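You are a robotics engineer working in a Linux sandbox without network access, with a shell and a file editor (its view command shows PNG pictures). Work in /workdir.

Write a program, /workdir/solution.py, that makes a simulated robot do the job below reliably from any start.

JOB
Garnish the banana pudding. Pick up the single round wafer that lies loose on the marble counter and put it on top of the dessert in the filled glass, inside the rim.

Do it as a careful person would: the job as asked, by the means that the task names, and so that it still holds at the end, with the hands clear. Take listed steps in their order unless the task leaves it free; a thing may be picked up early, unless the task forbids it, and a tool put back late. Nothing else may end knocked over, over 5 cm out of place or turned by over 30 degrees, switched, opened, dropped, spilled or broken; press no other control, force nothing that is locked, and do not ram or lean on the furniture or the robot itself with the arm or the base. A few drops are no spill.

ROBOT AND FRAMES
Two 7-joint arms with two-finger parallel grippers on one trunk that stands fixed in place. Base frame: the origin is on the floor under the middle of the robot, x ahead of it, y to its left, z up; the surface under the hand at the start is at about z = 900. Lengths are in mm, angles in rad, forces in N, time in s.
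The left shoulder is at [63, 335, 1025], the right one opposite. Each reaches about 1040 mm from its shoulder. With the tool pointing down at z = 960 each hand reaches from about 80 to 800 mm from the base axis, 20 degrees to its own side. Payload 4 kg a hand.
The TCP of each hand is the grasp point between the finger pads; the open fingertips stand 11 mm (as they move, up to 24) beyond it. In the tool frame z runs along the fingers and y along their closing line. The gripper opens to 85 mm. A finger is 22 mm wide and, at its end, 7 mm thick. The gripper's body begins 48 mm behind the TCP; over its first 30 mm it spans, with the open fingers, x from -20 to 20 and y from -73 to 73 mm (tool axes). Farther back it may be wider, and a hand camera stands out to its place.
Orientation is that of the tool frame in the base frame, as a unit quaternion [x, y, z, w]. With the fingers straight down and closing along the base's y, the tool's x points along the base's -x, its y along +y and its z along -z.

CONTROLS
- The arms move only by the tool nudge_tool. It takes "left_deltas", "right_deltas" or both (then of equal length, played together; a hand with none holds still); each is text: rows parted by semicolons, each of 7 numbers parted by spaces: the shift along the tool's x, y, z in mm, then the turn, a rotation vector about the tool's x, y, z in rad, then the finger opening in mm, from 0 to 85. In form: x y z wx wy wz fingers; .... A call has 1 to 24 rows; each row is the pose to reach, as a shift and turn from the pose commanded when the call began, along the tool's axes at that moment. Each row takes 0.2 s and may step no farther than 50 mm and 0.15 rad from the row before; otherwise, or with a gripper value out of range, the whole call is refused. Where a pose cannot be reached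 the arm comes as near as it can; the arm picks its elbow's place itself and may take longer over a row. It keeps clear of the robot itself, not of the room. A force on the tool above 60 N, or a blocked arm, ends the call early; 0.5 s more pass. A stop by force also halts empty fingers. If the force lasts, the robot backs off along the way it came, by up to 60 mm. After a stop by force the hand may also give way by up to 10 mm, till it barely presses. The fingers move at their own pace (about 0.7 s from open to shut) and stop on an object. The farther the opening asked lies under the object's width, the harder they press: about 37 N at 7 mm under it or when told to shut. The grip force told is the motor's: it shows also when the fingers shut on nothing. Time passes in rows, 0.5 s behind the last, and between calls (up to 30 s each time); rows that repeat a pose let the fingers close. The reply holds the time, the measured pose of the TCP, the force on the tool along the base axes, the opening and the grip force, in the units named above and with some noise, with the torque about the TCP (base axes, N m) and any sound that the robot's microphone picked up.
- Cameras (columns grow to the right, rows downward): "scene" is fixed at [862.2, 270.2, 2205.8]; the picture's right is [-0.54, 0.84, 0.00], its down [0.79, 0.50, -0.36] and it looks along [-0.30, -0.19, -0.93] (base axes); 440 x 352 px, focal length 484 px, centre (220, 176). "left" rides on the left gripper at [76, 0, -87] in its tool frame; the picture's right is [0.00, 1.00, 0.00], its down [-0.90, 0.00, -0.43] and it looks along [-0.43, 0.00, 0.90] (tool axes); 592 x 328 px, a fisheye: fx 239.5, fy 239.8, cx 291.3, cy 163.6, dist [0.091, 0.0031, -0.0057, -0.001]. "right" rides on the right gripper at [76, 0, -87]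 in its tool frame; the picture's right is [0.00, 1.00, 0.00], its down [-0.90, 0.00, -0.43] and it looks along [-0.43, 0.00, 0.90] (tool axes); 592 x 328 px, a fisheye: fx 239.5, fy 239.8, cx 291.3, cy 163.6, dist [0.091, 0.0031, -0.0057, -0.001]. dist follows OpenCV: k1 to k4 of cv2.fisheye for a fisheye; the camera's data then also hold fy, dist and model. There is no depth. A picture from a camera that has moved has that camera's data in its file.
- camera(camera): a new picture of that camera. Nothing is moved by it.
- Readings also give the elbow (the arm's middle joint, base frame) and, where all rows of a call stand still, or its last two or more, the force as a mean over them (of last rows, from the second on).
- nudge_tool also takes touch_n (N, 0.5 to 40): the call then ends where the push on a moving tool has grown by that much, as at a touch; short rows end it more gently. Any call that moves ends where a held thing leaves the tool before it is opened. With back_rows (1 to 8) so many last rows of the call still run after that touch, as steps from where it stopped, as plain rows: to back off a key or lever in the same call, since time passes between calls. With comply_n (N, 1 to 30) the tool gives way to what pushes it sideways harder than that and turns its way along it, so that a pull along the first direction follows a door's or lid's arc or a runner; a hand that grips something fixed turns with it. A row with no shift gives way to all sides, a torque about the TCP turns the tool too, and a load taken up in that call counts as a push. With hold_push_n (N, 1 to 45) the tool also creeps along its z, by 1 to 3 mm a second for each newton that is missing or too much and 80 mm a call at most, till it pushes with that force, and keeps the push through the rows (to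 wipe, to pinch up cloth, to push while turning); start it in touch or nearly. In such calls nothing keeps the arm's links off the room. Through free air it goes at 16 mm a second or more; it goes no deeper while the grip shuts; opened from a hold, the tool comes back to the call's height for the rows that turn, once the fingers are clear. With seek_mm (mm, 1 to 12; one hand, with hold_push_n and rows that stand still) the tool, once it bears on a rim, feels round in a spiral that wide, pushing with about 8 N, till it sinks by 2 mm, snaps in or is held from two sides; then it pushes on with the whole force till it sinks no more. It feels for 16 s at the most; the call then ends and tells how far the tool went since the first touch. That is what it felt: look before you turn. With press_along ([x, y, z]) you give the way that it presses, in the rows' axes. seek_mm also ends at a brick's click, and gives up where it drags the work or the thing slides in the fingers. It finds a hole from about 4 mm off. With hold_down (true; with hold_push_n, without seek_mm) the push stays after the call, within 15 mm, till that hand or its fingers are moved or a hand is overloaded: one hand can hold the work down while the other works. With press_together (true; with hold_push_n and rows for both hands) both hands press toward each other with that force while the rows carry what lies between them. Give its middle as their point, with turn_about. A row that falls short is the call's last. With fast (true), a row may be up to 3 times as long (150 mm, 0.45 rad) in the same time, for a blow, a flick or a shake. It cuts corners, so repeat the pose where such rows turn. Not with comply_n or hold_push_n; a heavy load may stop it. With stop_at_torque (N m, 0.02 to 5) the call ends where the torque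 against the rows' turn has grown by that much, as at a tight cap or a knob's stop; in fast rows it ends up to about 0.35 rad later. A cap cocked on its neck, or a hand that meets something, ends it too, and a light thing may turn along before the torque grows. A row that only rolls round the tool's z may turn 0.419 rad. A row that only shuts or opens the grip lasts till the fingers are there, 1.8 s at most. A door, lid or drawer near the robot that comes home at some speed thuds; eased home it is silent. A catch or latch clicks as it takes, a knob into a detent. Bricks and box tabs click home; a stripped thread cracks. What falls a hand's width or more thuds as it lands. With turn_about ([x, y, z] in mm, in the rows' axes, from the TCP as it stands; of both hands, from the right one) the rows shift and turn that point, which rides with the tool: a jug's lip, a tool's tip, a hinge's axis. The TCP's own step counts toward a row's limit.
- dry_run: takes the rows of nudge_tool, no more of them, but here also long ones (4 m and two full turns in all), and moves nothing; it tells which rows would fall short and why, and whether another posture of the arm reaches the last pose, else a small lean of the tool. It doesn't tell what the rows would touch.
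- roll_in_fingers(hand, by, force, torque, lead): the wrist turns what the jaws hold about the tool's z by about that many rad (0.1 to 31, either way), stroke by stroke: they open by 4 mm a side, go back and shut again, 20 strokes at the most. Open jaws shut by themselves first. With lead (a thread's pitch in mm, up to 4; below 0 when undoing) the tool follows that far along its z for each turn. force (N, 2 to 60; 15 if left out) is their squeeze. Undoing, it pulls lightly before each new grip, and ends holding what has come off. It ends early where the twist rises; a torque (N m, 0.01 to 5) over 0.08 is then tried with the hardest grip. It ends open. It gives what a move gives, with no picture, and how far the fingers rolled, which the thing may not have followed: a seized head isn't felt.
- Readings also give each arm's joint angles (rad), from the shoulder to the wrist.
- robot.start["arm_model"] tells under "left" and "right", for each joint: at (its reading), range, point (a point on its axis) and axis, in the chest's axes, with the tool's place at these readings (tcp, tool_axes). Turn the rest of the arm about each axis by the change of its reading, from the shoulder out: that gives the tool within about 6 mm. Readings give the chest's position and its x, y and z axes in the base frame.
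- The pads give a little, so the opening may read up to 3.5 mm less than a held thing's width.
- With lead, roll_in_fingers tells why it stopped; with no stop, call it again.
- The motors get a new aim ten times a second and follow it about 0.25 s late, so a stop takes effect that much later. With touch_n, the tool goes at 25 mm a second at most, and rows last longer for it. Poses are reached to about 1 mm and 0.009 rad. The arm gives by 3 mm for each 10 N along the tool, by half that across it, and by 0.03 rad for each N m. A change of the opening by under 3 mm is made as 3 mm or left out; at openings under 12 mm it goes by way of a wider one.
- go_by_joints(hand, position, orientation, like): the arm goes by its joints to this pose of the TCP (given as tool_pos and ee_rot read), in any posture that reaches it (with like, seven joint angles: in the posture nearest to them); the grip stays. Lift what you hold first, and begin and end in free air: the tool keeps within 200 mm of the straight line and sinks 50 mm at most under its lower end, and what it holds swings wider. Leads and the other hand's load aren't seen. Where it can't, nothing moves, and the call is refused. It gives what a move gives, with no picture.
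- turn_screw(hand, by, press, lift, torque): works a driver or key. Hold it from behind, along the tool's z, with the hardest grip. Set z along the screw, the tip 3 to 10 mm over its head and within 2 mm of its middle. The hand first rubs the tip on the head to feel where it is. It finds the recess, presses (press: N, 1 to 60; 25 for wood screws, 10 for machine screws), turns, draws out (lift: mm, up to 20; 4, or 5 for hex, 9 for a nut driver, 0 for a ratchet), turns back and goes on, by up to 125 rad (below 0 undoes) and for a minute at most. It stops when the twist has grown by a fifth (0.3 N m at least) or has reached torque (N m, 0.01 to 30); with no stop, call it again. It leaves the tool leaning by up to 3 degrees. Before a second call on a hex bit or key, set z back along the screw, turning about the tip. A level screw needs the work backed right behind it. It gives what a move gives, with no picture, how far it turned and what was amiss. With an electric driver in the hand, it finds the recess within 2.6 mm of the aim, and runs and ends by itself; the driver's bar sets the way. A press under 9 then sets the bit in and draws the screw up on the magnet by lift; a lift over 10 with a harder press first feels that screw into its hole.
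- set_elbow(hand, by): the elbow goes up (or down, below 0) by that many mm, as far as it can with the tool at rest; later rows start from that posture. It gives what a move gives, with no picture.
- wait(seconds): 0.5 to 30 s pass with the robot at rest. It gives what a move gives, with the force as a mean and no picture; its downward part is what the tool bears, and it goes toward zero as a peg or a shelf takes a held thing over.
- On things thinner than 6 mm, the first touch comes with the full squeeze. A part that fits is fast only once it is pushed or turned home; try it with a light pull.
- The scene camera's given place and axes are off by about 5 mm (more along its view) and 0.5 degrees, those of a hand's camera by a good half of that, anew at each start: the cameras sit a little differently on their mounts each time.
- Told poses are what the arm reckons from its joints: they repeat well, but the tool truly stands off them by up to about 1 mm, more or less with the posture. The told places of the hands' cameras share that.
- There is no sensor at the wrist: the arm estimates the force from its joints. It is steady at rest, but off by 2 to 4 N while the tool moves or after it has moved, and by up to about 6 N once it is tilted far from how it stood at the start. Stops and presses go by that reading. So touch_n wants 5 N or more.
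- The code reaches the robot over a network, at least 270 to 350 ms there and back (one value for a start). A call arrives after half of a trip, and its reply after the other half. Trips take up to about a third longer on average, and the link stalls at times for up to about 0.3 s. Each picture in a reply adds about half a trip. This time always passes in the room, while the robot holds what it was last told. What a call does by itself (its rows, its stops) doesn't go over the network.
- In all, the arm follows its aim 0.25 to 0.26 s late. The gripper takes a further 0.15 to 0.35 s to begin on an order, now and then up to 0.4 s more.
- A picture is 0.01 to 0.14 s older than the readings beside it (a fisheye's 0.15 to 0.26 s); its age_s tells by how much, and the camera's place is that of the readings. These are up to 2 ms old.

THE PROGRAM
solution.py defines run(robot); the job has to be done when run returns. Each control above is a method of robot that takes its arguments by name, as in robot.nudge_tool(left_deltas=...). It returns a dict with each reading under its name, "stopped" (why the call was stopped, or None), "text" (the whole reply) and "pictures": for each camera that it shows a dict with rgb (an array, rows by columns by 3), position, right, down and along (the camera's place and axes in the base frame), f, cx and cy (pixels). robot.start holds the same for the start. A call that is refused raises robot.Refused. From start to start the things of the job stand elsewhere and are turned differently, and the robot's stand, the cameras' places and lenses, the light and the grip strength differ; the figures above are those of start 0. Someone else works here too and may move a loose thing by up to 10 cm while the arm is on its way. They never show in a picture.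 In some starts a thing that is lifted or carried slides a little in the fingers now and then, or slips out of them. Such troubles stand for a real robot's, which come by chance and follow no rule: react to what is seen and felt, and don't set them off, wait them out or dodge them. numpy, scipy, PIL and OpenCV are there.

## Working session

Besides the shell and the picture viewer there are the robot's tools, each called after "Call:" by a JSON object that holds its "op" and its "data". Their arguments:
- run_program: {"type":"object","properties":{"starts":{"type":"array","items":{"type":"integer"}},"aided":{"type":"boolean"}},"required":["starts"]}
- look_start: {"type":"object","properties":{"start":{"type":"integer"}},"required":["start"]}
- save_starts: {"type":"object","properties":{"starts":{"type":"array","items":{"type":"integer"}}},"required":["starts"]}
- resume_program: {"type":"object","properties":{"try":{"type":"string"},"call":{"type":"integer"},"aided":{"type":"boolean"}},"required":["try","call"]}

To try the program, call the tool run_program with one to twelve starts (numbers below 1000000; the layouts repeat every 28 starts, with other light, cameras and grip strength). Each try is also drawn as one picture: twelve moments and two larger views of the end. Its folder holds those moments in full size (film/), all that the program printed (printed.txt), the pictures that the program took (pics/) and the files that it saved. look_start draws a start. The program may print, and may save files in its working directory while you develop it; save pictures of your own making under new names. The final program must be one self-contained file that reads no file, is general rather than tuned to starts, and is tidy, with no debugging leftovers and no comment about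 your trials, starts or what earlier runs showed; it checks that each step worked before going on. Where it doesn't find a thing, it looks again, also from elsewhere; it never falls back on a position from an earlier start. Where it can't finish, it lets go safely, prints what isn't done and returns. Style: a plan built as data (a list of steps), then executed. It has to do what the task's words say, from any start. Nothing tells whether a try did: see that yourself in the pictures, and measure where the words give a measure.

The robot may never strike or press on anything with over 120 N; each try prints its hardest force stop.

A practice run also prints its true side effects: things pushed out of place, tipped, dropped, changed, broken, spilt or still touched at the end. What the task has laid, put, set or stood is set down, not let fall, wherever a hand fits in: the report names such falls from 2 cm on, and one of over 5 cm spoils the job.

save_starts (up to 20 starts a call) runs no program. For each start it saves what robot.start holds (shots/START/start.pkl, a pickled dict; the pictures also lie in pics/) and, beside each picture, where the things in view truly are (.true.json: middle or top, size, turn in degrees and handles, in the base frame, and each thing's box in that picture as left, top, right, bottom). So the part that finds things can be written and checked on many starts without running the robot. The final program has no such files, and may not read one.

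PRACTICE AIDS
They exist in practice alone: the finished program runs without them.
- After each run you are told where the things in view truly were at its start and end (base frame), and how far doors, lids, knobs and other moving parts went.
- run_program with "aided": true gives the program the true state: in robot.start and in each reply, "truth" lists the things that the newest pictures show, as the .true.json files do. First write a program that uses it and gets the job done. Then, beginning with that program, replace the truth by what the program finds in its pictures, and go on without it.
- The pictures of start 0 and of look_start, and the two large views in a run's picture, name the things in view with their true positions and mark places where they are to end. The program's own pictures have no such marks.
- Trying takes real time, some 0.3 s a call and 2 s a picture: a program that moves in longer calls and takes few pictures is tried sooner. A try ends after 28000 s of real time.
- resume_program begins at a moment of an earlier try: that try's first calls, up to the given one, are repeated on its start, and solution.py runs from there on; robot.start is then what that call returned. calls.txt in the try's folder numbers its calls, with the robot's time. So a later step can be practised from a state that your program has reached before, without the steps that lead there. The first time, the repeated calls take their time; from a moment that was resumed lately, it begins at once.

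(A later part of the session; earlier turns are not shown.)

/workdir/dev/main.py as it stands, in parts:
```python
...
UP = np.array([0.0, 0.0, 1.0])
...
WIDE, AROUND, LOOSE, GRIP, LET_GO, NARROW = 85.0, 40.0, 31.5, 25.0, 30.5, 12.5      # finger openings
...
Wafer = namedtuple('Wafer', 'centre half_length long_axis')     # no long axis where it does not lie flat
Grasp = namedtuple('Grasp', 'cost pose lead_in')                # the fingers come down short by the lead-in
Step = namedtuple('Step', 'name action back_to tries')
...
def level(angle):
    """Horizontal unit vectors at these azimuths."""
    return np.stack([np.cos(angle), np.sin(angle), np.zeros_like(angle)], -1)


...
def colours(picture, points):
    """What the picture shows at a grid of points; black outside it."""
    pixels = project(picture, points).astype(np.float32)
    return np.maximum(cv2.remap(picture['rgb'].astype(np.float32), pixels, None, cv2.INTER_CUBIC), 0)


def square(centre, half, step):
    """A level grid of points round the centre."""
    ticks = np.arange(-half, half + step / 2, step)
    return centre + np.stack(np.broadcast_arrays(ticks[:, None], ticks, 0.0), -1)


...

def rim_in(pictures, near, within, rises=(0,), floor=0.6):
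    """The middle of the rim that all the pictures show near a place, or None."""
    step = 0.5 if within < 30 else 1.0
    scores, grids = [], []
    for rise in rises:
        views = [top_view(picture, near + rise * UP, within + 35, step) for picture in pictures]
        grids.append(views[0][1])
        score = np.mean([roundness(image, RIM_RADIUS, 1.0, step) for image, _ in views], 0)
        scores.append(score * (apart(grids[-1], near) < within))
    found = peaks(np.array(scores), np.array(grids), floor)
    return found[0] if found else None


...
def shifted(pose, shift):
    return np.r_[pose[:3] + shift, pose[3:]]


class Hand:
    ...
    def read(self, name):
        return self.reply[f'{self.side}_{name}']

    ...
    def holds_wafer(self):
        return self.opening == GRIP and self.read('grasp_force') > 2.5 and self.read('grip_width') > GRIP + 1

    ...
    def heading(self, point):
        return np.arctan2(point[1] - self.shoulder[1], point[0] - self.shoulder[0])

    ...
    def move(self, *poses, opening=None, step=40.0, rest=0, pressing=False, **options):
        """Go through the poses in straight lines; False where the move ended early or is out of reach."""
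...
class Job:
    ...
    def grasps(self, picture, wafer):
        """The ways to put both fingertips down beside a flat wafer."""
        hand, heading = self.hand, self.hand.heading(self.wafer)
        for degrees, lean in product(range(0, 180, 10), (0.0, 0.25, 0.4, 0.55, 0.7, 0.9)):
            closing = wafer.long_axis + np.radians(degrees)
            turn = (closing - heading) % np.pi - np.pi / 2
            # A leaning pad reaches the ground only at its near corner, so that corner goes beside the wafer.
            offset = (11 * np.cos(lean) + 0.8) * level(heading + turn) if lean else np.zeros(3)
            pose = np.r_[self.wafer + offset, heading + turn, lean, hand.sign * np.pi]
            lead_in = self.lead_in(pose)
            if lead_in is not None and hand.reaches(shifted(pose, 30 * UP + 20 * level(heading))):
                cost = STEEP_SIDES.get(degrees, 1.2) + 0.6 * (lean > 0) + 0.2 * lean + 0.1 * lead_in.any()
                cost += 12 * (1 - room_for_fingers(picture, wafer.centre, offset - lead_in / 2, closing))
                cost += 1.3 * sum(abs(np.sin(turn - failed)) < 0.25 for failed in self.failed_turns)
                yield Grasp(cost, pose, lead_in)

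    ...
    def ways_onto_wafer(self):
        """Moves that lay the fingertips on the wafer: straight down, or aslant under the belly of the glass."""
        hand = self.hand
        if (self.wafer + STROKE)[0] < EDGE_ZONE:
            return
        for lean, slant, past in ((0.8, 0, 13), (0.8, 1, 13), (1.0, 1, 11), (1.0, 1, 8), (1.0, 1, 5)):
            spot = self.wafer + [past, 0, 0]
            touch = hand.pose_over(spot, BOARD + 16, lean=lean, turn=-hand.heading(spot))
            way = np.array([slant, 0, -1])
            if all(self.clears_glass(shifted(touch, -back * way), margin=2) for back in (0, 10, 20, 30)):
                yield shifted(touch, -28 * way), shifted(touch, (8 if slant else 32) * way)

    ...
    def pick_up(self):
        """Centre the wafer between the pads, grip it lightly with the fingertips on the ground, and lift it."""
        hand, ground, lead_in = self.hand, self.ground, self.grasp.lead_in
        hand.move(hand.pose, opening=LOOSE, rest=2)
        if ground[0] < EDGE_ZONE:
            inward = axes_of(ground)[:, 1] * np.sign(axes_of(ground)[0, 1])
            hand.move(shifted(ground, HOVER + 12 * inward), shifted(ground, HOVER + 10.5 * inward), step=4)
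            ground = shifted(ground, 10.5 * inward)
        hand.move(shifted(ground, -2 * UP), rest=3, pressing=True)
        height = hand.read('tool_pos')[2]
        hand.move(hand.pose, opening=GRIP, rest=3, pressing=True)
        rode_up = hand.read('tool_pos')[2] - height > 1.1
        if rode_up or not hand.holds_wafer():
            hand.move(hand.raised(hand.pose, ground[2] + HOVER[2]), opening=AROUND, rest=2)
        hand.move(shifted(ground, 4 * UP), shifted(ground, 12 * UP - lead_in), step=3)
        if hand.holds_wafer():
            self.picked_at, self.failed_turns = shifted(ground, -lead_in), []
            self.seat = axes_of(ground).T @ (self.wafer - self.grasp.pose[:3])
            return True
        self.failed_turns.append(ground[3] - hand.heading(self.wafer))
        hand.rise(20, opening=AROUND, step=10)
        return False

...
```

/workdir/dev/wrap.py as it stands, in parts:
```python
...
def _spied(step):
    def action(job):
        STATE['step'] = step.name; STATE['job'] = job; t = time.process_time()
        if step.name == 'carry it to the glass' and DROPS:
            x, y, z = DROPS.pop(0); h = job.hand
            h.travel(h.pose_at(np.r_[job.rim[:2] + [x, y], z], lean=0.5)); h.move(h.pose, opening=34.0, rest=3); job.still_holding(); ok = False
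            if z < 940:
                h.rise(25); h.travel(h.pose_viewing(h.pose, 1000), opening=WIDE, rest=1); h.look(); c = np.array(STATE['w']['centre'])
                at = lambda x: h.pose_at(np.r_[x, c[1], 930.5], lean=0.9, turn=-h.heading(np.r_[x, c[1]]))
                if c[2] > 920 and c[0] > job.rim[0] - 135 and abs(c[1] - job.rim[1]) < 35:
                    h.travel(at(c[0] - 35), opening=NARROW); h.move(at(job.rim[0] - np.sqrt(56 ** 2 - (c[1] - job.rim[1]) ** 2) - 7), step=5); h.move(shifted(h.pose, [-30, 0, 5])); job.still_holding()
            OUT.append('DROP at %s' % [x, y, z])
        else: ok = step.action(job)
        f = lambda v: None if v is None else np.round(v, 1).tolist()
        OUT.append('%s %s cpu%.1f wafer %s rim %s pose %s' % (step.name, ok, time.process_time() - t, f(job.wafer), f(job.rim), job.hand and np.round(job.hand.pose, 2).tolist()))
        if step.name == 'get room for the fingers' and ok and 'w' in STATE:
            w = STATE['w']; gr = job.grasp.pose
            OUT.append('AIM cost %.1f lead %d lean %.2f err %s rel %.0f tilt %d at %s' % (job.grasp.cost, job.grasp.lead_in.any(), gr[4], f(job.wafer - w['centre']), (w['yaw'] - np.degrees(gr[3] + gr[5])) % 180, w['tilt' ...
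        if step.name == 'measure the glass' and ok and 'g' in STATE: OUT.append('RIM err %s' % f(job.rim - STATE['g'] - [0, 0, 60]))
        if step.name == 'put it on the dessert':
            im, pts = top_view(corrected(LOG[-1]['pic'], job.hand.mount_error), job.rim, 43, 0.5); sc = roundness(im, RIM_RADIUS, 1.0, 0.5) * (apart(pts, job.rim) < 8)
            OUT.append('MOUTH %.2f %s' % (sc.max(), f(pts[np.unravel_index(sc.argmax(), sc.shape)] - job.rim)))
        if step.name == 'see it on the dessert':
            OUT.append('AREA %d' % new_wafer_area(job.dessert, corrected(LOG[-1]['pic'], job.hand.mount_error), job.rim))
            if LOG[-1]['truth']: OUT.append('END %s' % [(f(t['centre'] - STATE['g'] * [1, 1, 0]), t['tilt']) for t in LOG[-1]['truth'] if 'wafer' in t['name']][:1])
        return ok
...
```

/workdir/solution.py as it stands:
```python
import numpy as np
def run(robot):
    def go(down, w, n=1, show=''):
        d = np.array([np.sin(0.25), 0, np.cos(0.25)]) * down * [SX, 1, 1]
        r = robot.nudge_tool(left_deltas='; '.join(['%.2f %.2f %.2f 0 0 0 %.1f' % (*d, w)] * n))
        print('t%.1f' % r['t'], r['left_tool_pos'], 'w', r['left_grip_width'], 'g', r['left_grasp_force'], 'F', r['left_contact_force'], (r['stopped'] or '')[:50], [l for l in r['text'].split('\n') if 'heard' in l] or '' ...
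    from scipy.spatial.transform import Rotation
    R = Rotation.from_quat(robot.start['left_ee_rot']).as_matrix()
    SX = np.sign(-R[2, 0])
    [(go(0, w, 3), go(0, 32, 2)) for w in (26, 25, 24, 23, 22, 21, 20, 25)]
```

Call:
{"op": "resume_program", "data": {"try": "029_start112", "call": 47}}

```text
start 112: the program ran to its end; ended at 122 s after 16 calls; force stops 0; side effects: box wafer broken; picture: runs/030_start112/film.png
truly, at the start (base frame, mm): vanilla wafer middle [432.0, 143.0, 904.0], turned -116.0 degrees; glass of banana pudding middle [765.0, 23.0, 980.0], turned -92.0 degrees; banana slice middle [685.0, -148.0, 937.0], turned 74.0 degrees; banana slice middle [697.0, -119.0, 934.0], turned -38.0 degrees; vanilla wafer middle [738.0, 35.0, 1003.0], turned -102.0 degrees
truly, at the end (base frame, mm): vanilla wafer middle [447.0, 39.0, 904.0], turned -17.0 degrees; glass of banana pudding middle [765.0, 23.0, 980.0], turned -92.0 degrees; banana slice middle [697.0, -119.0, 934.0], turned -38.0 degrees; vanilla wafer middle [738.0, 35.0, 1003.0], turned -102.0 degrees; banana slice middle [685.0, -148.0, 937.0], turned 74.0 degrees; banana slice middle [717.0, -98.0, 931.0], turned -120.0 degrees; banana slice middle [751.0, -59.0, 936.0], turned 159.0 degrees; vanilla wafer middle [763.0, 39.0, 1009.0], turned -114.0 degrees; banana slice middle [716.0, -146.0, 931.0], turned 46.0 degrees; vanilla wafer middle [767.0, 10.0, 1005.0], turned -92.0 degrees; vanilla wafer middle [776.0, 41.0, 999.0], turned 62.0 degrees; banana slice middle [716.0, -176.0, 939.0], turned -150.0 degrees; embossed plate middle [752.0, -124.0, 929.0], turned -78.0 degrees; banana slice middle [780.0, -54.0, 940.0], turned -10.0 degrees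; banana slice middle [776.0, -84.0, 932.0], turned 74.0 degrees; banana slice middle [768.0, -118.0, 939.0], turned 99.0 degrees
truly, parts that move: kitchen scale tare button slides from 0 (shut) to 2 (open) mm: -0 at the start, -0 to -0 on the way, -0 at the end; stand mixer beater turns from 0 (shut) to 180 (open) degrees: 0 at the start, 0 to 0 on the way, 0 at the end; top utensil unit drawer slides from 0 (shut) to 475 (open) mm: 0 at the start, 0 to 0 on the way, 0 at the end
t95.7 [447.6, 39.0, 925.5] w 28.5 g 6.3 F [-1.4, -1.5, -0.8]  
t97.1 [447.6, 39.1, 925.4] w 32.0 g 0.0 F [-1.6, -1.5, -1.2]  
t98.7 [447.6, 39.0, 925.6] w 28.0 g 14.9 F [-1.6, -1.5, -1.0]  
t100.3 [447.6, 39.0, 925.6] w 31.5 g 0.1 F [-1.6, -1.5, -1.2]  
t102.0 [447.6, 39.1, 925.7] w 28.0 g 16.5 F [-1.6, -1.4, -1.1]  
t103.4 [447.5, 39.1, 925.7] w 32.5 g 0.0 F [-1.5, -1.5, -1.1]  
t105.9 [447.4, 39.3, 925.7] w 26.8 g 16.6 F [-1.7, -1.3, 1.4]  
t107.4 [447.4, 39.0, 924.7] w 32.5 g 0.1 F [-1.6, -1.2, -1.4]  
t109.3 [447.4, 38.9, 925.1] w 25.5 g 17.8 F [-1.7, -1.2, -1.3]  
t110.9 [447.4, 38.9, 925.1] w 32.0 g 0.0 F [-1.7, -1.2, -1.4]  
t112.8 [447.6, 39.2, 925.3] w 25.5 g 23.1 F [-1.6, -1.2, -1.3]  
t114.4 [447.5, 39.2, 925.3] w 31.5 g 0.1 F [-1.6, -1.2, -1.3]  
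t116.8 [447.5, 39.2, 925.4] w 24.8 g 22.7 F [-1.8, -1.2, -1.2]  
t118.4 [447.5, 39.2, 925.4] w 32.0 g 0.0 F [-1.9, -1.2, -1.4]  
t120.3 [447.5, 39.2, 925.4] w 25.5 g 0.6 F [-1.6, -1.1, -1.2]  
t122.1 [447.5, 39.2, 925.4] w 32.5 g 0.0 F [-1.7, -1.1, -1.3]
```

```bash
cd /workdir; python - <<'EOF'
s = open('dev/main.py').read()
def sub(a, b):
    global s
    assert s.count(a) == 1, a
    s = s.replace(a, b)
sub('''def rim_in(pictures''', '''def shows_dome(picture, wafer):
    """Whether the golden dome is up, rather than the flat and redder underside."""
    red, green, blue = np.median(np.log(colours(picture, square(wafer.centre, 7, 1)) + 15), (0, 1))
    return red - green < 0.89 * (green - blue)


def rim_in(pictures''')
sub("Grasp = namedtuple('Grasp', 'cost pose lead_in')                # the fingers come down short by the lead-in",
    "Grasp = namedtuple('Grasp', 'cost pose lead_in dome_up')        # the fingers come down short by the lead-in")
sub("return self.opening == GRIP and self.read", "return self.opening < LET_GO and self.read")
sub('''        hand, heading = self.hand, self.hand.heading(self.wafer)
        for degrees''', '''        hand, heading, dome_up = self.hand, self.hand.heading(self.wafer), shows_dome(picture, wafer)
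        corner = 0.8 if dome_up else -2.5
        for degrees''')
sub("offset = (11 * np.cos(lean) + 0.8)", "offset = (11 * np.cos(lean) + corner)")
sub("yield Grasp(cost, pose, lead_in)", "yield Grasp(cost, pose, lead_in, dome_up)")
sub('''        """Centre the wafer between the pads, grip it lightly with the fingertips on the ground, and lift it."""''',
    '''        """Centre the wafer between the pads, grip it lightly at its widest, and lift it."""''')
sub('''        hand.move(shifted(ground, -2 * UP), rest=3, pressing=True)
        height = hand.read('tool_pos')[2]
        hand.move(hand.pose, opening=GRIP, rest=3, pressing=True)
''', '''        if self.grasp.dome_up:      # it is widest at the ground, so the fingertips have to stay down on that
            hand.move(shifted(ground, -2 * UP), rest=3, pressing=True)
        height = hand.read('tool_pos')[2]
        hand.move(hand.pose, opening=GRIP if self.grasp.dome_up else GRIP + 0.6, rest=3, pressing=True)
''')
sub("((0.8, 0, 13), (0.8, 1, 13)", "((0.9, 0, 10), (0.8, 1, 13)")
open('dev/main.py', 'w').write(s)
w = open('dev/wrap.py').read()
w = w.replace("OUT.append('AIM cost %.1f lead", "OUT.append('AIM dome %d cost %.1f lead").replace("(job.grasp.cost, job.grasp.lead_in", "(job.grasp.dome_up, job.grasp.cost, job.grasp.lead_in")
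open('dev/wrap.py', 'w').write(w)
EOF
cat dev/drops.py; cat > dev/drops.py <<'EOF'

def make_drops(robot):
    rng = np.random.default_rng(int(abs(robot.start['pictures']['scene']['position'][0]) * 1000) % 99991)
    xs = rng.uniform(-185, -50, 4)
    return [[round(x), round(rng.uniform(-10, 10)), round(min(1070, 945 + (x + 200) * 0.78))] for x in xs]
EOF
cat dev/main.py dev/wrap.py dev/drops.py > solution.py
```

```text
def make_drops(robot):
    rng = np.random.default_rng(int(robot.start['pictures']['scene']['rgb'].sum()))
    return [[-95, round(rng.uniform(-15, 20)), 935] for _ in range(2)]
```

Call:
{"op": "run_program", "data": {"starts": [298,31,34,36,38,40], "aided": true}}

```text
start 298: the program ran to its end; ended at 210 s after 104 calls; force stops 0; side effects: none; picture: runs/031_start298/film.png
truly, at the start (base frame, mm): vanilla wafer middle [563.0, -198.0, 904.0], turned 71.0 degrees; glass of banana pudding middle [865.0, -77.0, 980.0], turned -92.0 degrees
truly, at the end (base frame, mm): vanilla wafer middle [857.0, -78.0, 1016.0], turned 40.0 degrees; glass of banana pudding middle [865.0, -77.0, 980.0], turned -92.0 degrees; measuring jug middle [475.0, 590.0, 972.0], turned -80.0 degrees; kitchen scale tare button middle [598.0, 499.0, 919.0], slid to -0.0 (shut 0.0, open 2.0)
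truly, parts that move: kitchen scale tare button slides from 0 (shut) to 2 (open) mm: -0 at the start, -0 to -0 on the way, -0 at the end; top utensil unit drawer slides from 0 (shut) to 475 (open) mm: 0 at the start, 0 to 0 on the way, 0 at the end
Could not carry it to the glass; going back to: find the wafer.
Could not carry it to the glass; going back to: find the wafer.
Could not carry it to the glass; going back to: find the wafer.
Could not carry it to the glass; going back to: find the wafer.
Done: the wafer lies on the dessert, inside the rim.

start 31: the program ran to its end; ended at 294 s after 142 calls; force stops 0; side effects: none; picture: runs/031_start31/film.png
truly, at the start (base frame, mm): vanilla wafer middle [486.0, -97.0, 904.0], turned 4.0 degrees; glass of banana pudding middle [865.0, -77.0, 980.0], turned -92.0 degrees
truly, at the end (base frame, mm): vanilla wafer middle [860.0, -83.0, 1014.0], turned -92.0 degrees; glass of banana pudding middle [865.0, -77.0, 980.0], turned -92.0 degrees; measuring jug middle [475.0, 590.0, 972.0], turned -80.0 degrees; kitchen scale tare button middle [598.0, 499.0, 919.0], slid to -0.0 (shut 0.0, open 2.0)
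truly, parts that move: kitchen scale tare button slides from 0 (shut) to 2 (open) mm: -0 at the start, -0 to -0 on the way, -0 at the end; left dish cupboard door turns from 0 (shut) to 108 (open) degrees: 0 at the start, 0 to 0 on the way, 0 at the end
Could not carry it to the glass; going back to: find the wafer.
Could not carry it to the glass; going back to: find the wafer.
Could not carry it to the glass; going back to: find the wafer.
Could not carry it to the glass; going back to: find the wafer.
Could not pick the wafer up; going back to: aim at the wafer.
Could not pick the wafer up; going back to: aim at the wafer.
Done: the wafer lies on the dessert, inside the rim.

start 34: the program ran to its end; ended at 203 s after 103 calls; force stops 0; side effects: none; picture: runs/031_start34/film.png
truly, at the start (base frame, mm): vanilla wafer middle [497.0, 230.0, 904.0], turned -134.0 degrees; glass of banana pudding middle [865.0, -27.0, 980.0], turned -92.0 degrees
truly, at the end (base frame, mm): vanilla wafer middle [858.0, -28.0, 1016.0], turned 148.0 degrees; glass of banana pudding middle [865.0, -27.0, 980.0], turned -92.0 degrees
truly, parts that move: kitchen scale tare button slides from 0 (shut) to 2 (open) mm: -0 at the start, -0 to -0 on the way, -0 at the end; top utensil unit drawer slides from 0 (shut) to 475 (open) mm: 0 at the start, 0 to 0 on the way, 0 at the end; second utensil unit drawer slides from 0 (shut) to 475 (open) mm: 0 at the start, 0 to 0 on the way, 0 at the end
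Could not carry it to the glass; going back to: find the wafer.
Could not carry it to the glass; going back to: find the wafer.
Could not carry it to the glass; going back to: find the wafer.
Could not carry it to the glass; going back to: find the wafer.
Done: the wafer lies on the dessert, inside the rim.

start 36: the program ran to its end; ended at 522 s after 224 calls; force stops 0; side effects: none; picture: runs/031_start36/film.png
truly, at the start (base frame, mm): vanilla wafer middle [390.0, 238.0, 904.0], turned -92.0 degrees; glass of banana pudding middle [765.0, -77.0, 980.0], turned -92.0 degrees
truly, at the end (base frame, mm): vanilla wafer middle [762.0, -82.0, 1019.0], turned 112.0 degrees; glass of banana pudding middle [765.0, -77.0, 980.0], turned -92.0 degrees; measuring jug middle [375.0, 590.0, 972.0], turned -80.0 degrees; kitchen scale tare button middle [498.0, 499.0, 919.0], slid to -0.0 (shut 0.0, open 2.0); kitchen scale middle [580.0, 560.0, 909.0], turned -86.0 degrees
truly, parts that move: kitchen scale tare button slides from 0 (shut) to 2 (open) mm: -0 at the start, -0 to -0 on the way, -0 at the end; top utensil unit drawer slides from 0 (shut) to 475 (open) mm: 0 at the start, 0 to 0 on the way, 0 at the end; second utensil unit drawer slides from 0 (shut) to 475 (open) mm: 0 at the start, 0 to 0 on the way, 0 at the end
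Could not carry it to the glass; going back to: find the wafer.
Could not carry it to the glass; going back to: find the wafer.
Could not pick the wafer up; going back to: aim at the wafer.
Could not pick the wafer up; going back to: aim at the wafer.
Could not carry it to the glass; going back to: find the wafer.
Could not pick the wafer up; going back to: aim at the wafer.
Could not pick the wafer up; going back to: aim at the wafer.
Could not pick the wafer up; going back to: aim at the wafer.
Could not pick the wafer up; going back to: aim at the wafer.
Could not carry it to the glass; going back to: find the wafer.
Done: the wafer lies on the dessert, inside the rim.

start 38: the program ran to its end; ended at 226 s after 108 calls; force stops 0; side effects: none; picture: runs/031_start38/film.png
truly, at the start (base frame, mm): vanilla wafer middle [528.0, -162.0, 904.0], turned 31.0 degrees; glass of banana pudding middle [815.0, -77.0, 980.0], turned -92.0 degrees
truly, at the end (base frame, mm): vanilla wafer middle [811.0, -79.0, 1016.0], turned -6.0 degrees; glass of banana pudding middle [815.0, -77.0, 980.0], turned -92.0 degrees; measuring jug middle [425.0, 590.0, 972.0], turned -80.0 degrees; kitchen scale tare button middle [548.0, 499.0, 919.0], slid to -0.0 (shut 0.0, open 2.0)
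truly, parts that move: kitchen scale tare button slides from 0 (shut) to 2 (open) mm: -0 at the start, -0 to -0 on the way, -0 at the end
Could not carry it to the glass; going back to: find the wafer.
Could not carry it to the glass; going back to: find the wafer.
Could not carry it to the glass; going back to: find the wafer.
Could not pick the wafer up; going back to: aim at the wafer.
Could not carry it to the glass; going back to: find the wafer.
Done: the wafer lies on the dessert, inside the rim.

start 40: the program ran to its end; ended at 213 s after 100 calls; force stops 0; side effects: none; picture: runs/031_start40/film.png
truly, at the start (base frame, mm): vanilla wafer middle [476.0, 186.0, 904.0], turned -170.0 degrees; glass of banana pudding middle [765.0, -77.0, 980.0], turned -92.0 degrees
truly, at the end (base frame, mm): vanilla wafer middle [772.0, -84.0, 1014.0], turned 90.0 degrees; glass of banana pudding middle [765.0, -77.0, 980.0], turned -92.0 degrees; measuring jug middle [375.0, 590.0, 972.0], turned -80.0 degrees; kitchen scale tare button middle [498.0, 499.0, 919.0], slid to -0.0 (shut 0.0, open 2.0); kitchen scale middle [580.0, 560.0, 909.0], turned -86.0 degrees
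truly, parts that move: kitchen scale tare button slides from 0 (shut) to 2 (open) mm: -0 at the start, -0 to -0 on the way, -0 at the end; top utensil unit drawer slides from 0 (shut) to 475 (open) mm: 0 at the start, 0 to 0 on the way, 0 at the end; second utensil unit drawer slides from 0 (shut) to 475 (open) mm: 0 at the start, 0 to 0 on the way, 0 at the end
Could not carry it to the glass; going back to: find the wafer.
Could not carry it to the glass; going back to: find the wafer.
Could not carry it to the glass; going back to: find the wafer.
Could not carry it to the glass; going back to: find the wafer.
Done: the wafer lies on the dessert, inside the rim.
```

```bash
cd /workdir; cat > gs2.py <<'EOF'
import re,glob,sys
for f in sorted(sum([glob.glob('runs/%s*/out.txt'%a) for a in sys.argv[1:]],[])):
    L=open(f).read().split('\n'); aim=''; print('==',f[5:-8]); first=True
    for i,l in enumerate(L):
        if l.startswith('AIM'): aim=l
        if l.startswith('DRAW'): print(' ',l[:110])
        if 'left the tool' in l: print('  slip',l[5:40])
        if l.startswith('pick the wafer up'):
            j=i-1; seq=[]
            while j>0 and not L[j].startswith('surround'):
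                m=re.match(r'\s+go t([\d.]+) \[.*?, ([\d.]+)\] w([\d.]+) g([\d.]+)',L[j])
                if m: seq.insert(0,tuple(map(float,m.groups())))
                j-=1
            k=[n for n,s in enumerate(seq) if s[2]<30]
            if not k: print('  no close'); continue
            k=k[0]; lean=l.split('pose [')[1].split(',')[4]
            a=re.search(r'dome (\d) cost ([\d.]+).*rel (\d+) tilt (\d+) at (.*)',aim)
            print(' ',l.split()[4][0],'ln',lean.strip(),'d%s c%s rel%s t%s %s'%tuple(x.replace('.0','').replace(' ','') for x in a.groups()) if a else '','dt%.1f dz%.1f w%.1f g%.1f'%(seq[k][0]-seq[k-1][0],seq[k][1]-seq[k-1][1],seq[k][2],seq[k][3]))
EOF
python gs2.py 031
```

```text
== 031_start298
  T ln 0.0 d1 c0 rel40 t0 [-302,-121,904] dt1.8 dz0.4 w27.7 g12.5
  slip t68.7 [688.0, -91.9, 1093.6] w22.1 
  T ln 0.25 d1 c0.7 rel34 t0 [-276,184,904] dt2.0 dz0.4 w27.2 g7.0
  slip t106.5 [769.3, -77.7, 1094.3] w24.9
  T ln 0.7 d0 c1.3 rel129 t169 [-148,-6,923] dt2.2 dz0.0 w27.7 g8.5
  slip t133.1 [692.4, -85.4, 1095.0] w24.9
  T ln 0.0 d1 c0 rel38 t0 [-273,26,904] dt2.5 dz0.3 w27.7 g9.1
  T ln 0.9 d1 c1 rel28 t0 [-130,36,924] dt2.0 dz0.0 w28.0 g7.9
== 031_start31
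  T ln 0.0 d1 c0 rel42 t0 [-379,-20,904] dt2.0 dz0.3 w27.7 g10.4
  T ln 0.7 d1 c0.7 rel40 t0 [-92,27,924] dt2.0 dz0.3 w27.7 g7.7
  T ln 0.25 d0 c1.7 rel158 t167 [-148,21,923] dt1.6 dz-0.3 w28.1 g5.7
  T ln 0.4 d1 c0.7 rel19 t0 [-117,30,924] dt2.0 dz0.0 w27.3 g4.2
  slip t177.4 [729.3, -65.5, 951.4] w23.8 
  F ln 0.25 d1 c0.7 rel29 t0 [-141,8,924] dt2.0 dz0.4 w28.1 g5.5
  F ln 0.25 d1 c2 rel32 t0 [-141,11,924] dt2.0 dz1.8 w26.5 g2.6
  DRAW True from [-140.0, 12.0, 924.0] tilt 0 err [-0.0, 1.0, 3.0] stroke [-90.0, 0.0, -2.0] z 933.4
  DRAW True from [-172.0, 9.0, 914.0] tilt 79 err [3.0, 1.0, 2.0] stroke [-90.0, -0.0, -2.0] z 930.2
  T ln 0.0 d0 c0 rel81 t180 [-200,9,904] dt1.6 dz-0.1 w28.5 g5.4
== 031_start34
  T ln 0.0 d1 c0 rel39 t0 [-368,257,904] dt2.0 dz0.4 w27.6 g11.0
  T ln 0.4 d1 c0.7 rel46 t0 [-136,-26,924] dt2.1 dz0.4 w27.6 g8.2
  T ln 0.55 d1 c0.7 rel17 t0 [-72,0,924] dt2.3 dz0.3 w27.2 g5.8
  T ln 0.55 d0 c1.2 rel156 t149 [-141,-56,924] dt1.6 dz0.1 w27.2 g5.4
  slip t160.9 [714.6, -80.1, 1093.7] w25.2
  T ln 0.4 d0 c1.2 rel155 t164 [-142,-36,923] dt1.7 dz0.3 w28.0 g3.6
== 031_start36
  T ln 0.0 d1 c0 rel42 t0 [-375,315,904] dt2.1 dz0.4 w27.7 g7.7
  slip t74.7 [407.6, 210.0, 1099.6] w24.4 
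  T ln 0.0 d1 c0 rel38 t0 [-353,250,904] dt2.1 dz0.4 w27.7 g7.3
  DRAW True from [-172.0, 45.0, 914.0] tilt 71 err [2.0, 1.0, 2.0] stroke [-90.0, -0.0, -2.0] z 929.9
  DRAW True from [-174.0, 44.0, 913.0] tilt 56 err [1.0, 2.0, 2.0] stroke [-90.0, 0.0, -2.0] z 928.1
  DRAW True from [-171.0, 45.0, 914.0] tilt 68 err [1.0, 1.0, 2.0] stroke [-90.0, 0.0, -2.0] z 923.8
  F ln 0.0 d1 c1.2 rel127 t0 [-180,50,904] dt2.2 dz2.2 w26.0 g3.2
  F ln 0.0 d1 c1.4 rel150 t0 [-181,52,904] dt2.1 dz0.4 w25.2 g0.8
  DRAW True from [-181.0, 52.0, 904.0] tilt 0 err [-1.0, 1.0, -1.0] stroke [-90.0, -0.0, -2.0] z 913.1
  T ln 0.0 d1 c0 rel38 t0 [-229,53,904] dt2.1 dz0.3 w27.7 g6.6
  slip t352.2 [651.2, -49.8, 949.6] w25.2 
  F ln 0.0 d1 c0 rel24 t0 [-113,26,924] dt1.9 dz0.6 w27.7 g6.9
  F ln 0.0 d1 c1.2 rel7 t0 [-114,27,924] dt2.0 dz2.0 w26.0 g1.4
  slip t401.4 [649.8, -48.4, 953.8] w25.2 
  F ln 0.0 d1 c1.2 rel127 t0 [-115,27,924] dt1.9 dz1.0 w27.2 g4.7
  DRAW True from [-115.0, 27.0, 924.0] tilt 0 err [-1.0, 2.0, -0.0] stroke [-90.0, -0.0, -2.0] z 933.1
  F ln 0.0 d1 c0.3 rel29 t16 [-139,28,924] dt2.0 dz0.7 w26.3 g3.1
  T ln 0.0 d1 c1.2 rel58 t17 [-138,29,924] dt3.1 dz0.4 w28.0 g5.3
  T ln 0.0 d0 c0 rel88 t180 [-252,42,904] dt1.7 dz0.3 w28.3 g6.7
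== 031_start38
  T ln 0.0 d1 c0 rel40 t0 [-287,-85,904] dt2.8 dz0.4 w27.5 g10.0
  T ln 0.4 d0 c0.7 rel149 t165 [-148,23,923] dt1.8 dz-0.1 w27.9 g6.1
  T ln 0.0 d0 c0 rel78 t180 [-132,-103,924] dt1.7 dz0.2 w27.9 g6.7
  F ln 0.9 d0 c1 rel82 t180 [-76,-18,924] dt1.6 dz1.4 w27.9 g11.5
  T ln 0.55 d0 c1.2 rel130 t180 [-75,-19,924] dt1.7 dz0.3 w27.9 g8.6
  T ln 0.25 d0 c1.2 rel147 t162 [-140,43,923] dt1.7 dz0.5 w27.5 g8.9
== 031_start40
  T ln 0.25 d1 c0.7 rel36 t0 [-289,263,904] dt2.0 dz0.4 w27.7 g6.8
  T ln 0.55 d1 c0.8 rel35 t0 [-67,-11,924] dt3.0 dz0.4 w27.4 g15.3
  T ln 0.0 d0 c0 rel83 t180 [-247,8,904] dt1.6 dz0.4 w28.5 g6.8
  T ln 0.0 d1 c0 rel36 t0 [-217,76,904] dt2.1 dz0.6 w27.7 g10.5
  T ln 0.0 d0 c0 rel62 t180 [-209,81,904] dt1.6 dz0.7 w27.7 g5.6
```

```bash
cd /workdir; python - <<'EOF'
import re,glob,numpy as np
for f in sorted(glob.glob('runs/0[123]*/out.txt')):
    if f[5:8]<'016': continue
    P=[]
    for l in open(f):
        if l.startswith('pick the wafer'): break
        m=re.match(r'(look round|spot the wafer|calibrate the hand camera|find the wafer|aim at the wafer|surround the wafer) (\w+) cpu\S+ wafer \[([^\]]*)\]',l)
        if m: P.append((m[1],m[2],np.array(eval(m[3]))))
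    d=[np.linalg.norm((a[2]-b[2])[:2]) for a,b in zip(P,P[1:])]
    if d and (max(d)>13 or any(p[1]=='False' for p in P)): print(f[5:-8],[(p[0][:5],p[1][0],p[2][:2].round().tolist()) for p in P][:8])
EOF
grep -l "GLASS MOVED" runs/*/printed.txt
```

```text
016_start0 [('look ', 'T', [428.0, 134.0]), ('spot ', 'T', [431.0, 149.0]), ('calib', 'T', [433.0, 144.0]), ('find ', 'T', [433.0, 144.0]), ('aim a', 'T', [433.0, 144.0]), ('surro', 'T', [433.0, 144.0])]
017_start16 [('look ', 'T', [400.0, -242.0]), ('spot ', 'T', [390.0, -228.0]), ('calib', 'T', [388.0, -228.0]), ('find ', 'T', [388.0, -228.0]), ('aim a', 'T', [389.0, -228.0]), ('surro', 'T', [389.0, -228.0])]
022_start26 [('look ', 'T', [368.0, 192.0]), ('spot ', 'T', [371.0, 188.0]), ('calib', 'F', [371.0, 188.0]), ('spot ', 'T', [371.0, 188.0]), ('calib', 'F', [371.0, 188.0]), ('spot ', 'T', [370.0, 188.0]), ('calib', 'F', [370.0, 188.0]), ('spot ', 'T', [371.0, 188.0])]
023_start17 [('look ', 'T', [512.0, 124.0]), ('spot ', 'T', [508.0, 140.0]), ('calib', 'T', [510.0, 137.0]), ('find ', 'T', [510.0, 138.0]), ('aim a', 'T', [510.0, 137.0]), ('surro', 'T', [510.0, 137.0])]
024_start17 [('look ', 'T', [512.0, 124.0]), ('spot ', 'T', [508.0, 140.0]), ('calib', 'T', [510.0, 137.0]), ('find ', 'T', [510.0, 138.0]), ('aim a', 'T', [510.0, 137.0]), ('surro', 'T', [510.0, 137.0])]
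025_start257 [('look ', 'T', [570.0, -2.0]), ('spot ', 'T', [571.0, 11.0]), ('calib', 'T', [571.0, 11.0]), ('find ', 'T', [572.0, 12.0]), ('aim a', 'T', [571.0, 11.0]), ('surro', 'T', [571.0, 11.0])]
025_start373 [('look ', 'T', [516.0, 162.0]), ('spot ', 'T', [510.0, 180.0]), ('calib', 'T', [511.0, 178.0]), ('find ', 'T', [511.0, 178.0]), ('aim a', 'T', [511.0, 178.0]), ('surro', 'T', [511.0, 178.0])]
026_start124 [('look ', 'T', [468.0, 168.0]), ('spot ', 'T', [477.0, 187.0]), ('calib', 'T', [476.0, 186.0]), ('find ', 'T', [476.0, 186.0]), ('aim a', 'T', [476.0, 185.0]), ('surro', 'T', [476.0, 185.0])]
026_start298 [('look ', 'T', [572.0, -212.0]), ('spot ', 'T', [565.0, -199.0]), ('calib', 'T', [564.0, -198.0]), ('find ', 'T', [564.0, -198.0]), ('aim a', 'T', [564.0, -198.0]), ('surro', 'T', [564.0, -198.0])]
029_start298 [('look ', 'T', [572.0, -212.0]), ('spot ', 'T', [565.0, -199.0]), ('calib', 'T', [564.0, -198.0]), ('find ', 'T', [564.0, -198.0]), ('aim a', 'T', [564.0, -198.0]), ('surro', 'T', [564.0, -198.0])]
031_start298 [('look ', 'T', [572.0, -212.0]), ('spot ', 'T', [565.0, -199.0]), ('calib', 'T', [564.0, -198.0]), ('find ', 'T', [564.0, -198.0]), ('aim a', 'T', [564.0, -198.0]), ('surro', 'T', [564.0, -198.0])]
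031_start40 [('look ', 'T', [478.0, 172.0]), ('spot ', 'T', [474.0, 186.0]), ('calib', 'T', [476.0, 187.0]), ('find ', 'T', [476.0, 186.0]), ('aim a', 'T', [476.0, 186.0]), ('surro', 'T', [476.0, 186.0])]
runs/024_start19/printed.txt
```

```bash
cd /workdir; cat > dev/moves.py <<'EOF'

_run2 = run
def run(robot):
    global PLAN
    rng = np.random.default_rng(int(abs(robot.start['pictures']['scene']['position'][0]) * 1000) % 99991)
    todo = {'spot the wafer', 'get room for the fingers', 'pick the wafer up', 'check the glass'}
    def wrap(step):
        def action(job):
            ok = step.action(job)
            if ok and step.name in todo:
                todo.remove(step.name)
                for _ in range(200):
                    v = level(rng.uniform(0, 6.3)) * rng.choice([14, 30, 60, 100])
                    if step.name in ('spot the wafer', 'get room for the fingers'):
                        if job.rim[0] - 450 < (job.wafer + v)[0] < job.rim[0] - 230: break
                    elif v[0] < 12 and (job.rim + v)[0] < 870: break
                print('SHIFT', step.name, v.round())
                if step.name == 'spot the wafer': job.wafer = job.wafer + v
                elif step.name == 'get room for the fingers':
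                    job.wafer = job.wafer + v; job.grasp = job.grasp._replace(pose=shifted(job.grasp.pose, v))
                else:
                    job.rim = job.rim + v; job.glasses = [g + v for g in job.glasses]
            return ok
        return step._replace(action=action)
    PLAN = [wrap(s) for s in PLAN]
    _run2(robot)
EOF
cat dev/main.py dev/wrap.py dev/moves.py > solution.py
```

```text
(no output)
```

Call:
{"op": "run_program", "data": {"starts": [42,44,45,47,50,53], "aided": true}}

```text
start 42: the program ran to its end; ended at 173 s after 84 calls; force stops 0; side effects: none; picture: runs/032_start42/film.png
truly, at the start (base frame, mm): vanilla wafer middle [499.0, 34.0, 904.0], turned -46.0 degrees; glass of banana pudding middle [865.0, 23.0, 980.0], turned -92.0 degrees
truly, at the end (base frame, mm): vanilla wafer middle [853.0, 23.0, 1017.0], turned -80.0 degrees; glass of banana pudding middle [865.0, 23.0, 980.0], turned -92.0 degrees
truly, parts that move: left dish cupboard door turns from 0 (shut) to 108 (open) degrees: 0 at the start, 0 to 0 on the way, 0 at the end; kitchen scale tare button slides from 0 (shut) to 2 (open) mm: -0 at the start, -0 to -0 on the way, -0 at the end; top utensil unit drawer slides from 0 (shut) to 475 (open) mm: 0 at the start, 0 to 0 on the way, 0 at the end; second utensil unit drawer slides from 0 (shut) to 475 (open) mm: 0 at the start, 0 to 0 on the way, 0 at the end
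SHIFT spot the wafer [  2. -14.   0.]
SHIFT get room for the fingers [ 25. -16.   0.]
Could not surround the wafer; going back to: find the wafer.
SHIFT pick the wafer up [-82. -57.   0.]
Could not check the glass; going back to: measure the glass.
SHIFT check the glass [ -9. -10.   0.]
Done: the wafer lies on the dessert, inside the rim.

start 44: the program ran to its end; ended at 425 s after 212 calls; force stops 0; side effects: none; picture: runs/032_start44/film.png
truly, at the start (base frame, mm): vanilla wafer middle [388.0, -228.0, 904.0], turned 154.0 degrees; glass of banana pudding middle [815.0, -77.0, 980.0], turned -92.0 degrees
truly, at the end (base frame, mm): vanilla wafer middle [806.0, -57.0, 1019.0], turned -149.0 degrees; glass of banana pudding middle [815.0, -77.0, 980.0], turned -92.0 degrees; measuring jug middle [425.0, 590.0, 972.0], turned -80.0 degrees; kitchen scale tare button middle [548.0, 499.0, 919.0], slid to -0.0 (shut 0.0, open 2.0)
truly, parts that move: kitchen scale tare button slides from 0 (shut) to 2 (open) mm: -0 at the start, -0 to -0 on the way, -0 at the end
SHIFT spot the wafer [ 4. 30.  0.]
Could not calibrate the hand camera; going back to: spot the wafer.
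SHIFT get room for the fingers [12. -7.  0.]
Could not pick the wafer up; going back to: aim at the wafer.
Could not pick the wafer up; going back to: aim at the wafer.
Could not pick the wafer up; going back to: aim at the wafer.
Could not pick the wafer up; going back to: aim at the wafer.
Could not pick the wafer up; going back to: aim at the wafer.
Could not pick the wafer up; going back to: aim at the wafer.
SHIFT pick the wafer up [ -3. -14.   0.]
Could not check the glass; going back to: measure the glass.
SHIFT check the glass [-29.   7.   0.]
Could not put it on the dessert; going back to: measure the glass.
Could not check the glass; going back to: measure the glass.
Done: the wafer lies on the dessert, inside the rim.

start 45: the program ran to its end; ended at 153 s after 75 calls; force stops 0; side effects: none; picture: runs/032_start45/film.png
truly, at the start (base frame, mm): vanilla wafer middle [511.0, 137.0, 904.0], turned -13.0 degrees; glass of banana pudding middle [815.0, -77.0, 980.0], turned -92.0 degrees
truly, at the end (base frame, mm): vanilla wafer middle [820.0, -96.0, 1014.0], turned -125.0 degrees; glass of banana pudding middle [815.0, -77.0, 980.0], turned -92.0 degrees; measuring jug middle [425.0, 590.0, 972.0], turned -80.0 degrees; kitchen scale tare button middle [548.0, 499.0, 919.0], slid to -0.0 (shut 0.0, open 2.0)
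truly, parts that move: kitchen scale tare button slides from 0 (shut) to 2 (open) mm: -0 at the start, -0 to -0 on the way, -0 at the end; top utensil unit drawer slides from 0 (shut) to 475 (open) mm: 0 at the start, 0 to 0 on the way, 0 at the end; second utensil unit drawer slides from 0 (shut) to 475 (open) mm: 0 at the start, 0 to 0 on the way, 0 at the end
SHIFT spot the wafer [-19. -57.   0.]
Could not calibrate the hand camera; going back to: spot the wafer.
SHIFT get room for the fingers [-2. 14.  0.]
SHIFT pick the wafer up [-14.  -1.   0.]
Could not check the glass; going back to: measure the glass.
SHIFT check the glass [-5. 13.  0.]
Done: the wafer lies on the dessert, inside the rim.

start 47: the program ran to its end; ended at 245 s after 128 calls; force stops 0; side effects: none; picture: runs/032_start47/film.png
truly, at the start (base frame, mm): vanilla wafer middle [402.0, -78.0, 904.0], turned -125.0 degrees; glass of banana pudding middle [765.0, 23.0, 980.0], turned -92.0 degrees
truly, at the end (base frame, mm): vanilla wafer middle [760.0, 13.0, 1019.0], turned 4.0 degrees; glass of banana pudding middle [765.0, 23.0, 980.0], turned -92.0 degrees; kitchen scale tare button middle [498.0, 599.0, 919.0], slid to -0.0 (shut 0.0, open 2.0); stand mixer beater middle [670.0, -560.0, 1031.0], turned to 0.0 degrees (shut 0.0, open 180.0)
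truly, parts that move: kitchen scale tare button slides from 0 (shut) to 2 (open) mm: -0 at the start, -0 to -0 on the way, -0 at the end; stand mixer beater turns from 0 (shut) to 180 (open) degrees: 0 at the start, 0 to 0 on the way, 0 at the end
SHIFT spot the wafer [15. 99.  0.]
Could not calibrate the hand camera; going back to: spot the wafer.
SHIFT get room for the fingers [50. 87.  0.]
Could not surround the wafer; going back to: find the wafer.
SHIFT pick the wafer up [ 9. 29.  0.]
Could not carry it to the glass; going back to: find the wafer.
Could not pick the wafer up; going back to: aim at the wafer.
Could not carry it to the glass; going back to: find the wafer.
Could not pick the wafer up; going back to: aim at the wafer.
Could not check the glass; going back to: measure the glass.
SHIFT check the glass [-10. -28.   0.]
Done: the wafer lies on the dessert, inside the rim.

start 50: the program ran to its end; ended at 242 s after 133 calls; force stops 0; side effects: none; picture: runs/032_start50/film.png
truly, at the start (base frame, mm): vanilla wafer middle [483.0, -18.0, 904.0], turned 170.0 degrees; glass of banana pudding middle [865.0, 23.0, 980.0], turned -92.0 degrees
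truly, at the end (base frame, mm): vanilla wafer middle [857.0, 21.0, 1019.0], turned -159.0 degrees; glass of banana pudding middle [865.0, 23.0, 980.0], turned -92.0 degrees; measuring jug middle [475.0, 690.0, 972.0], turned -80.0 degrees
truly, parts that move: left dish cupboard door turns from 0 (shut) to 108 (open) degrees: 0 at the start, 0 to 0 on the way, 0 at the end
SHIFT spot the wafer [ 64. -76.   0.]
Could not calibrate the hand camera; going back to: spot the wafer.
SHIFT get room for the fingers [-18. -24.   0.]
Could not surround the wafer; going back to: find the wafer.
SHIFT pick the wafer up [-15.  26.   0.]
Could not check the glass; going back to: measure the glass.
SHIFT check the glass [ -2. -30.   0.]
Could not put it on the dessert; going back to: measure the glass.
Could not check the glass; going back to: measure the glass.
Done: the wafer lies on the dessert, inside the rim.

start 53: the program ran to its end; ended at 184 s after 93 calls; force stops 0; side effects: none; picture: runs/032_start53/film.png
truly, at the start (base frame, mm): vanilla wafer middle [498.0, -99.0, 904.0], turned 7.0 degrees; glass of banana pudding middle [815.0, -77.0, 980.0], turned -92.0 degrees
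truly, at the end (base frame, mm): vanilla wafer middle [806.0, -76.0, 1016.0], turned -32.0 degrees; glass of banana pudding middle [815.0, -77.0, 980.0], turned -92.0 degrees; measuring jug middle [425.0, 590.0, 972.0], turned -80.0 degrees; kitchen scale tare button middle [548.0, 499.0, 919.0], slid to -0.0 (shut 0.0, open 2.0)
truly, parts that move: kitchen scale tare button slides from 0 (shut) to 2 (open) mm: -0 at the start, -0 to -0 on the way, -0 at the end
SHIFT spot the wafer [ 71. -71.   0.]
Could not calibrate the hand camera; going back to: spot the wafer.
SHIFT get room for the fingers [-60.  -3.   0.]
Could not surround the wafer; going back to: find the wafer.
Could not pick the wafer up; going back to: aim at the wafer.
SHIFT pick the wafer up [-31.  51.   0.]
Could not check the glass; going back to: measure the glass.
SHIFT check the glass [-13.   5.   0.]
Done: the wafer lies on the dessert, inside the rim.
```

```bash
cd /workdir; python gs2.py 032_start44 032_start47 032_start53; grep -H "MOUTH\|^bring\|^put it" runs/032_*/out.txt | sed 's/ cpu.*rim/ rim/' | cut -c10-120; grep -h "GLASS MOVED" runs/032*/printed.txt
```

```text
== 032_start44
  F ln 0.0 d1 c0 rel43 t0 [-427,-151,904] dt2.0 dz2.3 w24.4 g4.9
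  slip t103.4 [416.3, -220.7, 927.5] w22.3
  F ln 0.0 d1 c0 rel73 t1 [-410,-143,904] dt1.9 dz4.2 w22.3 g1.2
  slip t131.1 [418.7, -230.8, 928.5] w23.9
  F ln 0.0 d1 c0.5 rel133 t1 [-401,-145,904] dt2.6 dz0.5 w26.9 g9.9
  F ln 0.0 d1 c0.5 rel98 t1 [-397,-153,904] dt2.3 dz1.3 w27.1 g10.2
  F ln 0.0 d1 c0.6 rel16 t1 [-388,-158,904] dt2.5 dz4.3 w20.7 g17.4
  slip t207.0 [433.7, -236.3, 930.6] w24.8
  F ln 0.0 d1 c0.6 rel154 t1 [-381,-149,904] dt2.1 dz0.6 w26.9 g4.8
  T ln 0.0 d1 c1.2 rel1 t1 [-380,-158,904] dt2.0 dz0.2 w26.9 g5.1
  T ln 0.0 d1 c0 rel52 t1 [-377,-148,904] dt2.0 dz0.4 w27.6 g6.8
  T ln 0.0 d1 c0 rel52 t1 [-366,-144,904] dt2.1 dz0.4 w27.6 g10.9
  T ln 0.0 d1 c0 rel50 t1 [-356,-141,904] dt2.4 dz0.5 w27.1 g7.1
== 032_start47
  T ln 0.0 d1 c0 rel39 t0 [-363,-101,904] dt2.1 dz0.3 w27.5 g11.0
  slip t89.0 [514.2, 15.2, 966.2] w24.0 g0
  F ln 0.0 d1 c0 rel42 t0 [-309,-61,904] dt2.3 dz1.5 w26.9 g2.1
  T ln 0.0 d1 c0.5 rel90 t0 [-309,-64,904] dt2.1 dz0.4 w28.0 g13.1
  slip t140.1 [520.7, 20.3, 965.4] w23.7 g
  F ln 0.0 d0 c0 rel75 t180 [-266,14,904] dt1.6 dz1.3 w28.0 g6.7
  T ln 0.0 d0 c0.5 rel129 t180 [-266,15,904] dt1.7 dz0.1 w27.5 g6.9
  T ln 0.0 d0 c0 rel76 t180 [-265,16,904] dt1.6 dz0.0 w28.0 g6.3
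== 032_start53
  F ln 0.0 d1 c0 rel41 t0 [-317,-22,904] dt2.1 dz1.7 w26.6 g5.0
  T ln 0.0 d1 c0.5 rel93 t0 [-318,-23,904] dt2.1 dz0.3 w28.4 g11.6
  T ln 0.0 d1 c0 rel45 t0 [-318,-23,904] dt2.1 dz0.5 w27.7 g8.3
start42/out.txt:bring it over the glass True rim [855.2, 10.7, 1040.0] pose [857.1, 9.95, 1044.5, -0.39, 0.67, 
start42/out.txt:put it on the dessert True rim [855.2, 10.7, 1040.0] pose [857.1, 9.95, 1069.5, -0.39, 0.67, 3.
start42/out.txt:MOUTH 0.48 [3.5, 7.0, 0.0]
start44/out.txt:bring it over the glass True rim [785.2, -69.7, 1041.0] pose [787.05, -68.97, 1045.5, 0.35, 0.4
start44/out.txt:put it on the dessert False rim [785.2, -69.7, 1041.0] pose [787.05, -68.97, 1045.5, 0.35, 0.43
start44/out.txt:MOUTH 0.09 [-6.5, -4.5, 0.0]
start44/out.txt:bring it over the glass True rim [814.2, -77.2, 1041.0] pose [816.07, -76.51, 1045.5, 0.33, 0.4
start44/out.txt:put it on the dessert True rim [814.2, -77.2, 1041.0] pose [816.07, -76.51, 1070.5, 0.33, 0.49,
start44/out.txt:MOUTH 0.51 [0.5, 0.5, 0.0]
start45/out.txt:bring it over the glass True rim [810.3, -63.1, 1041.0] pose [812.2, -62.45, 1045.5, 0.35, 0.5,
start45/out.txt:put it on the dessert True rim [810.3, -63.1, 1041.0] pose [812.2, -62.45, 1070.5, 0.35, 0.5, -
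start45/out.txt:MOUTH 0.43 [6.5, -4.5, 0.0]
start47/out.txt:bring it over the glass True rim [755.7, -4.1, 1042.0] pose [757.47, -4.94, 1046.5, -0.45, 0.44
start47/out.txt:put it on the dessert True rim [755.7, -4.1, 1042.0] pose [757.47, -4.94, 1071.5, -0.45, 0.44, 
start47/out.txt:MOUTH 0.28 [-0.5, 5.5, 0.0]
start50/out.txt:bring it over the glass True rim [862.9, -8.4, 1041.0] pose [864.72, -9.19, 1045.5, -0.41, 0.71
start50/out.txt:put it on the dessert False rim [862.9, -8.4, 1041.0] pose [864.72, -9.19, 1045.5, -0.41, 0.71,
start50/out.txt:MOUTH 0.17 [-7.5, 2.0, 0.0]
start50/out.txt:bring it over the glass True rim [864.4, 21.6, 1041.0] pose [866.24, 20.87, 1045.5, -0.37, 0.68
start50/out.txt:put it on the dessert True rim [864.4, 21.6, 1041.0] pose [866.24, 20.87, 1070.5, -0.37, 0.68, 
start50/out.txt:MOUTH 0.58 [0.5, 0.0, 0.0]
start53/out.txt:bring it over the glass True rim [800.0, -73.0, 1041.0] pose [801.87, -72.36, 1045.5, 0.34, 0.4
start53/out.txt:put it on the dessert True rim [800.0, -73.0, 1041.0] pose [801.87, -72.36, 1070.5, 0.34, 0.46,
start53/out.txt:MOUTH 0.27 [0.5, -3.5, 0.0]
```

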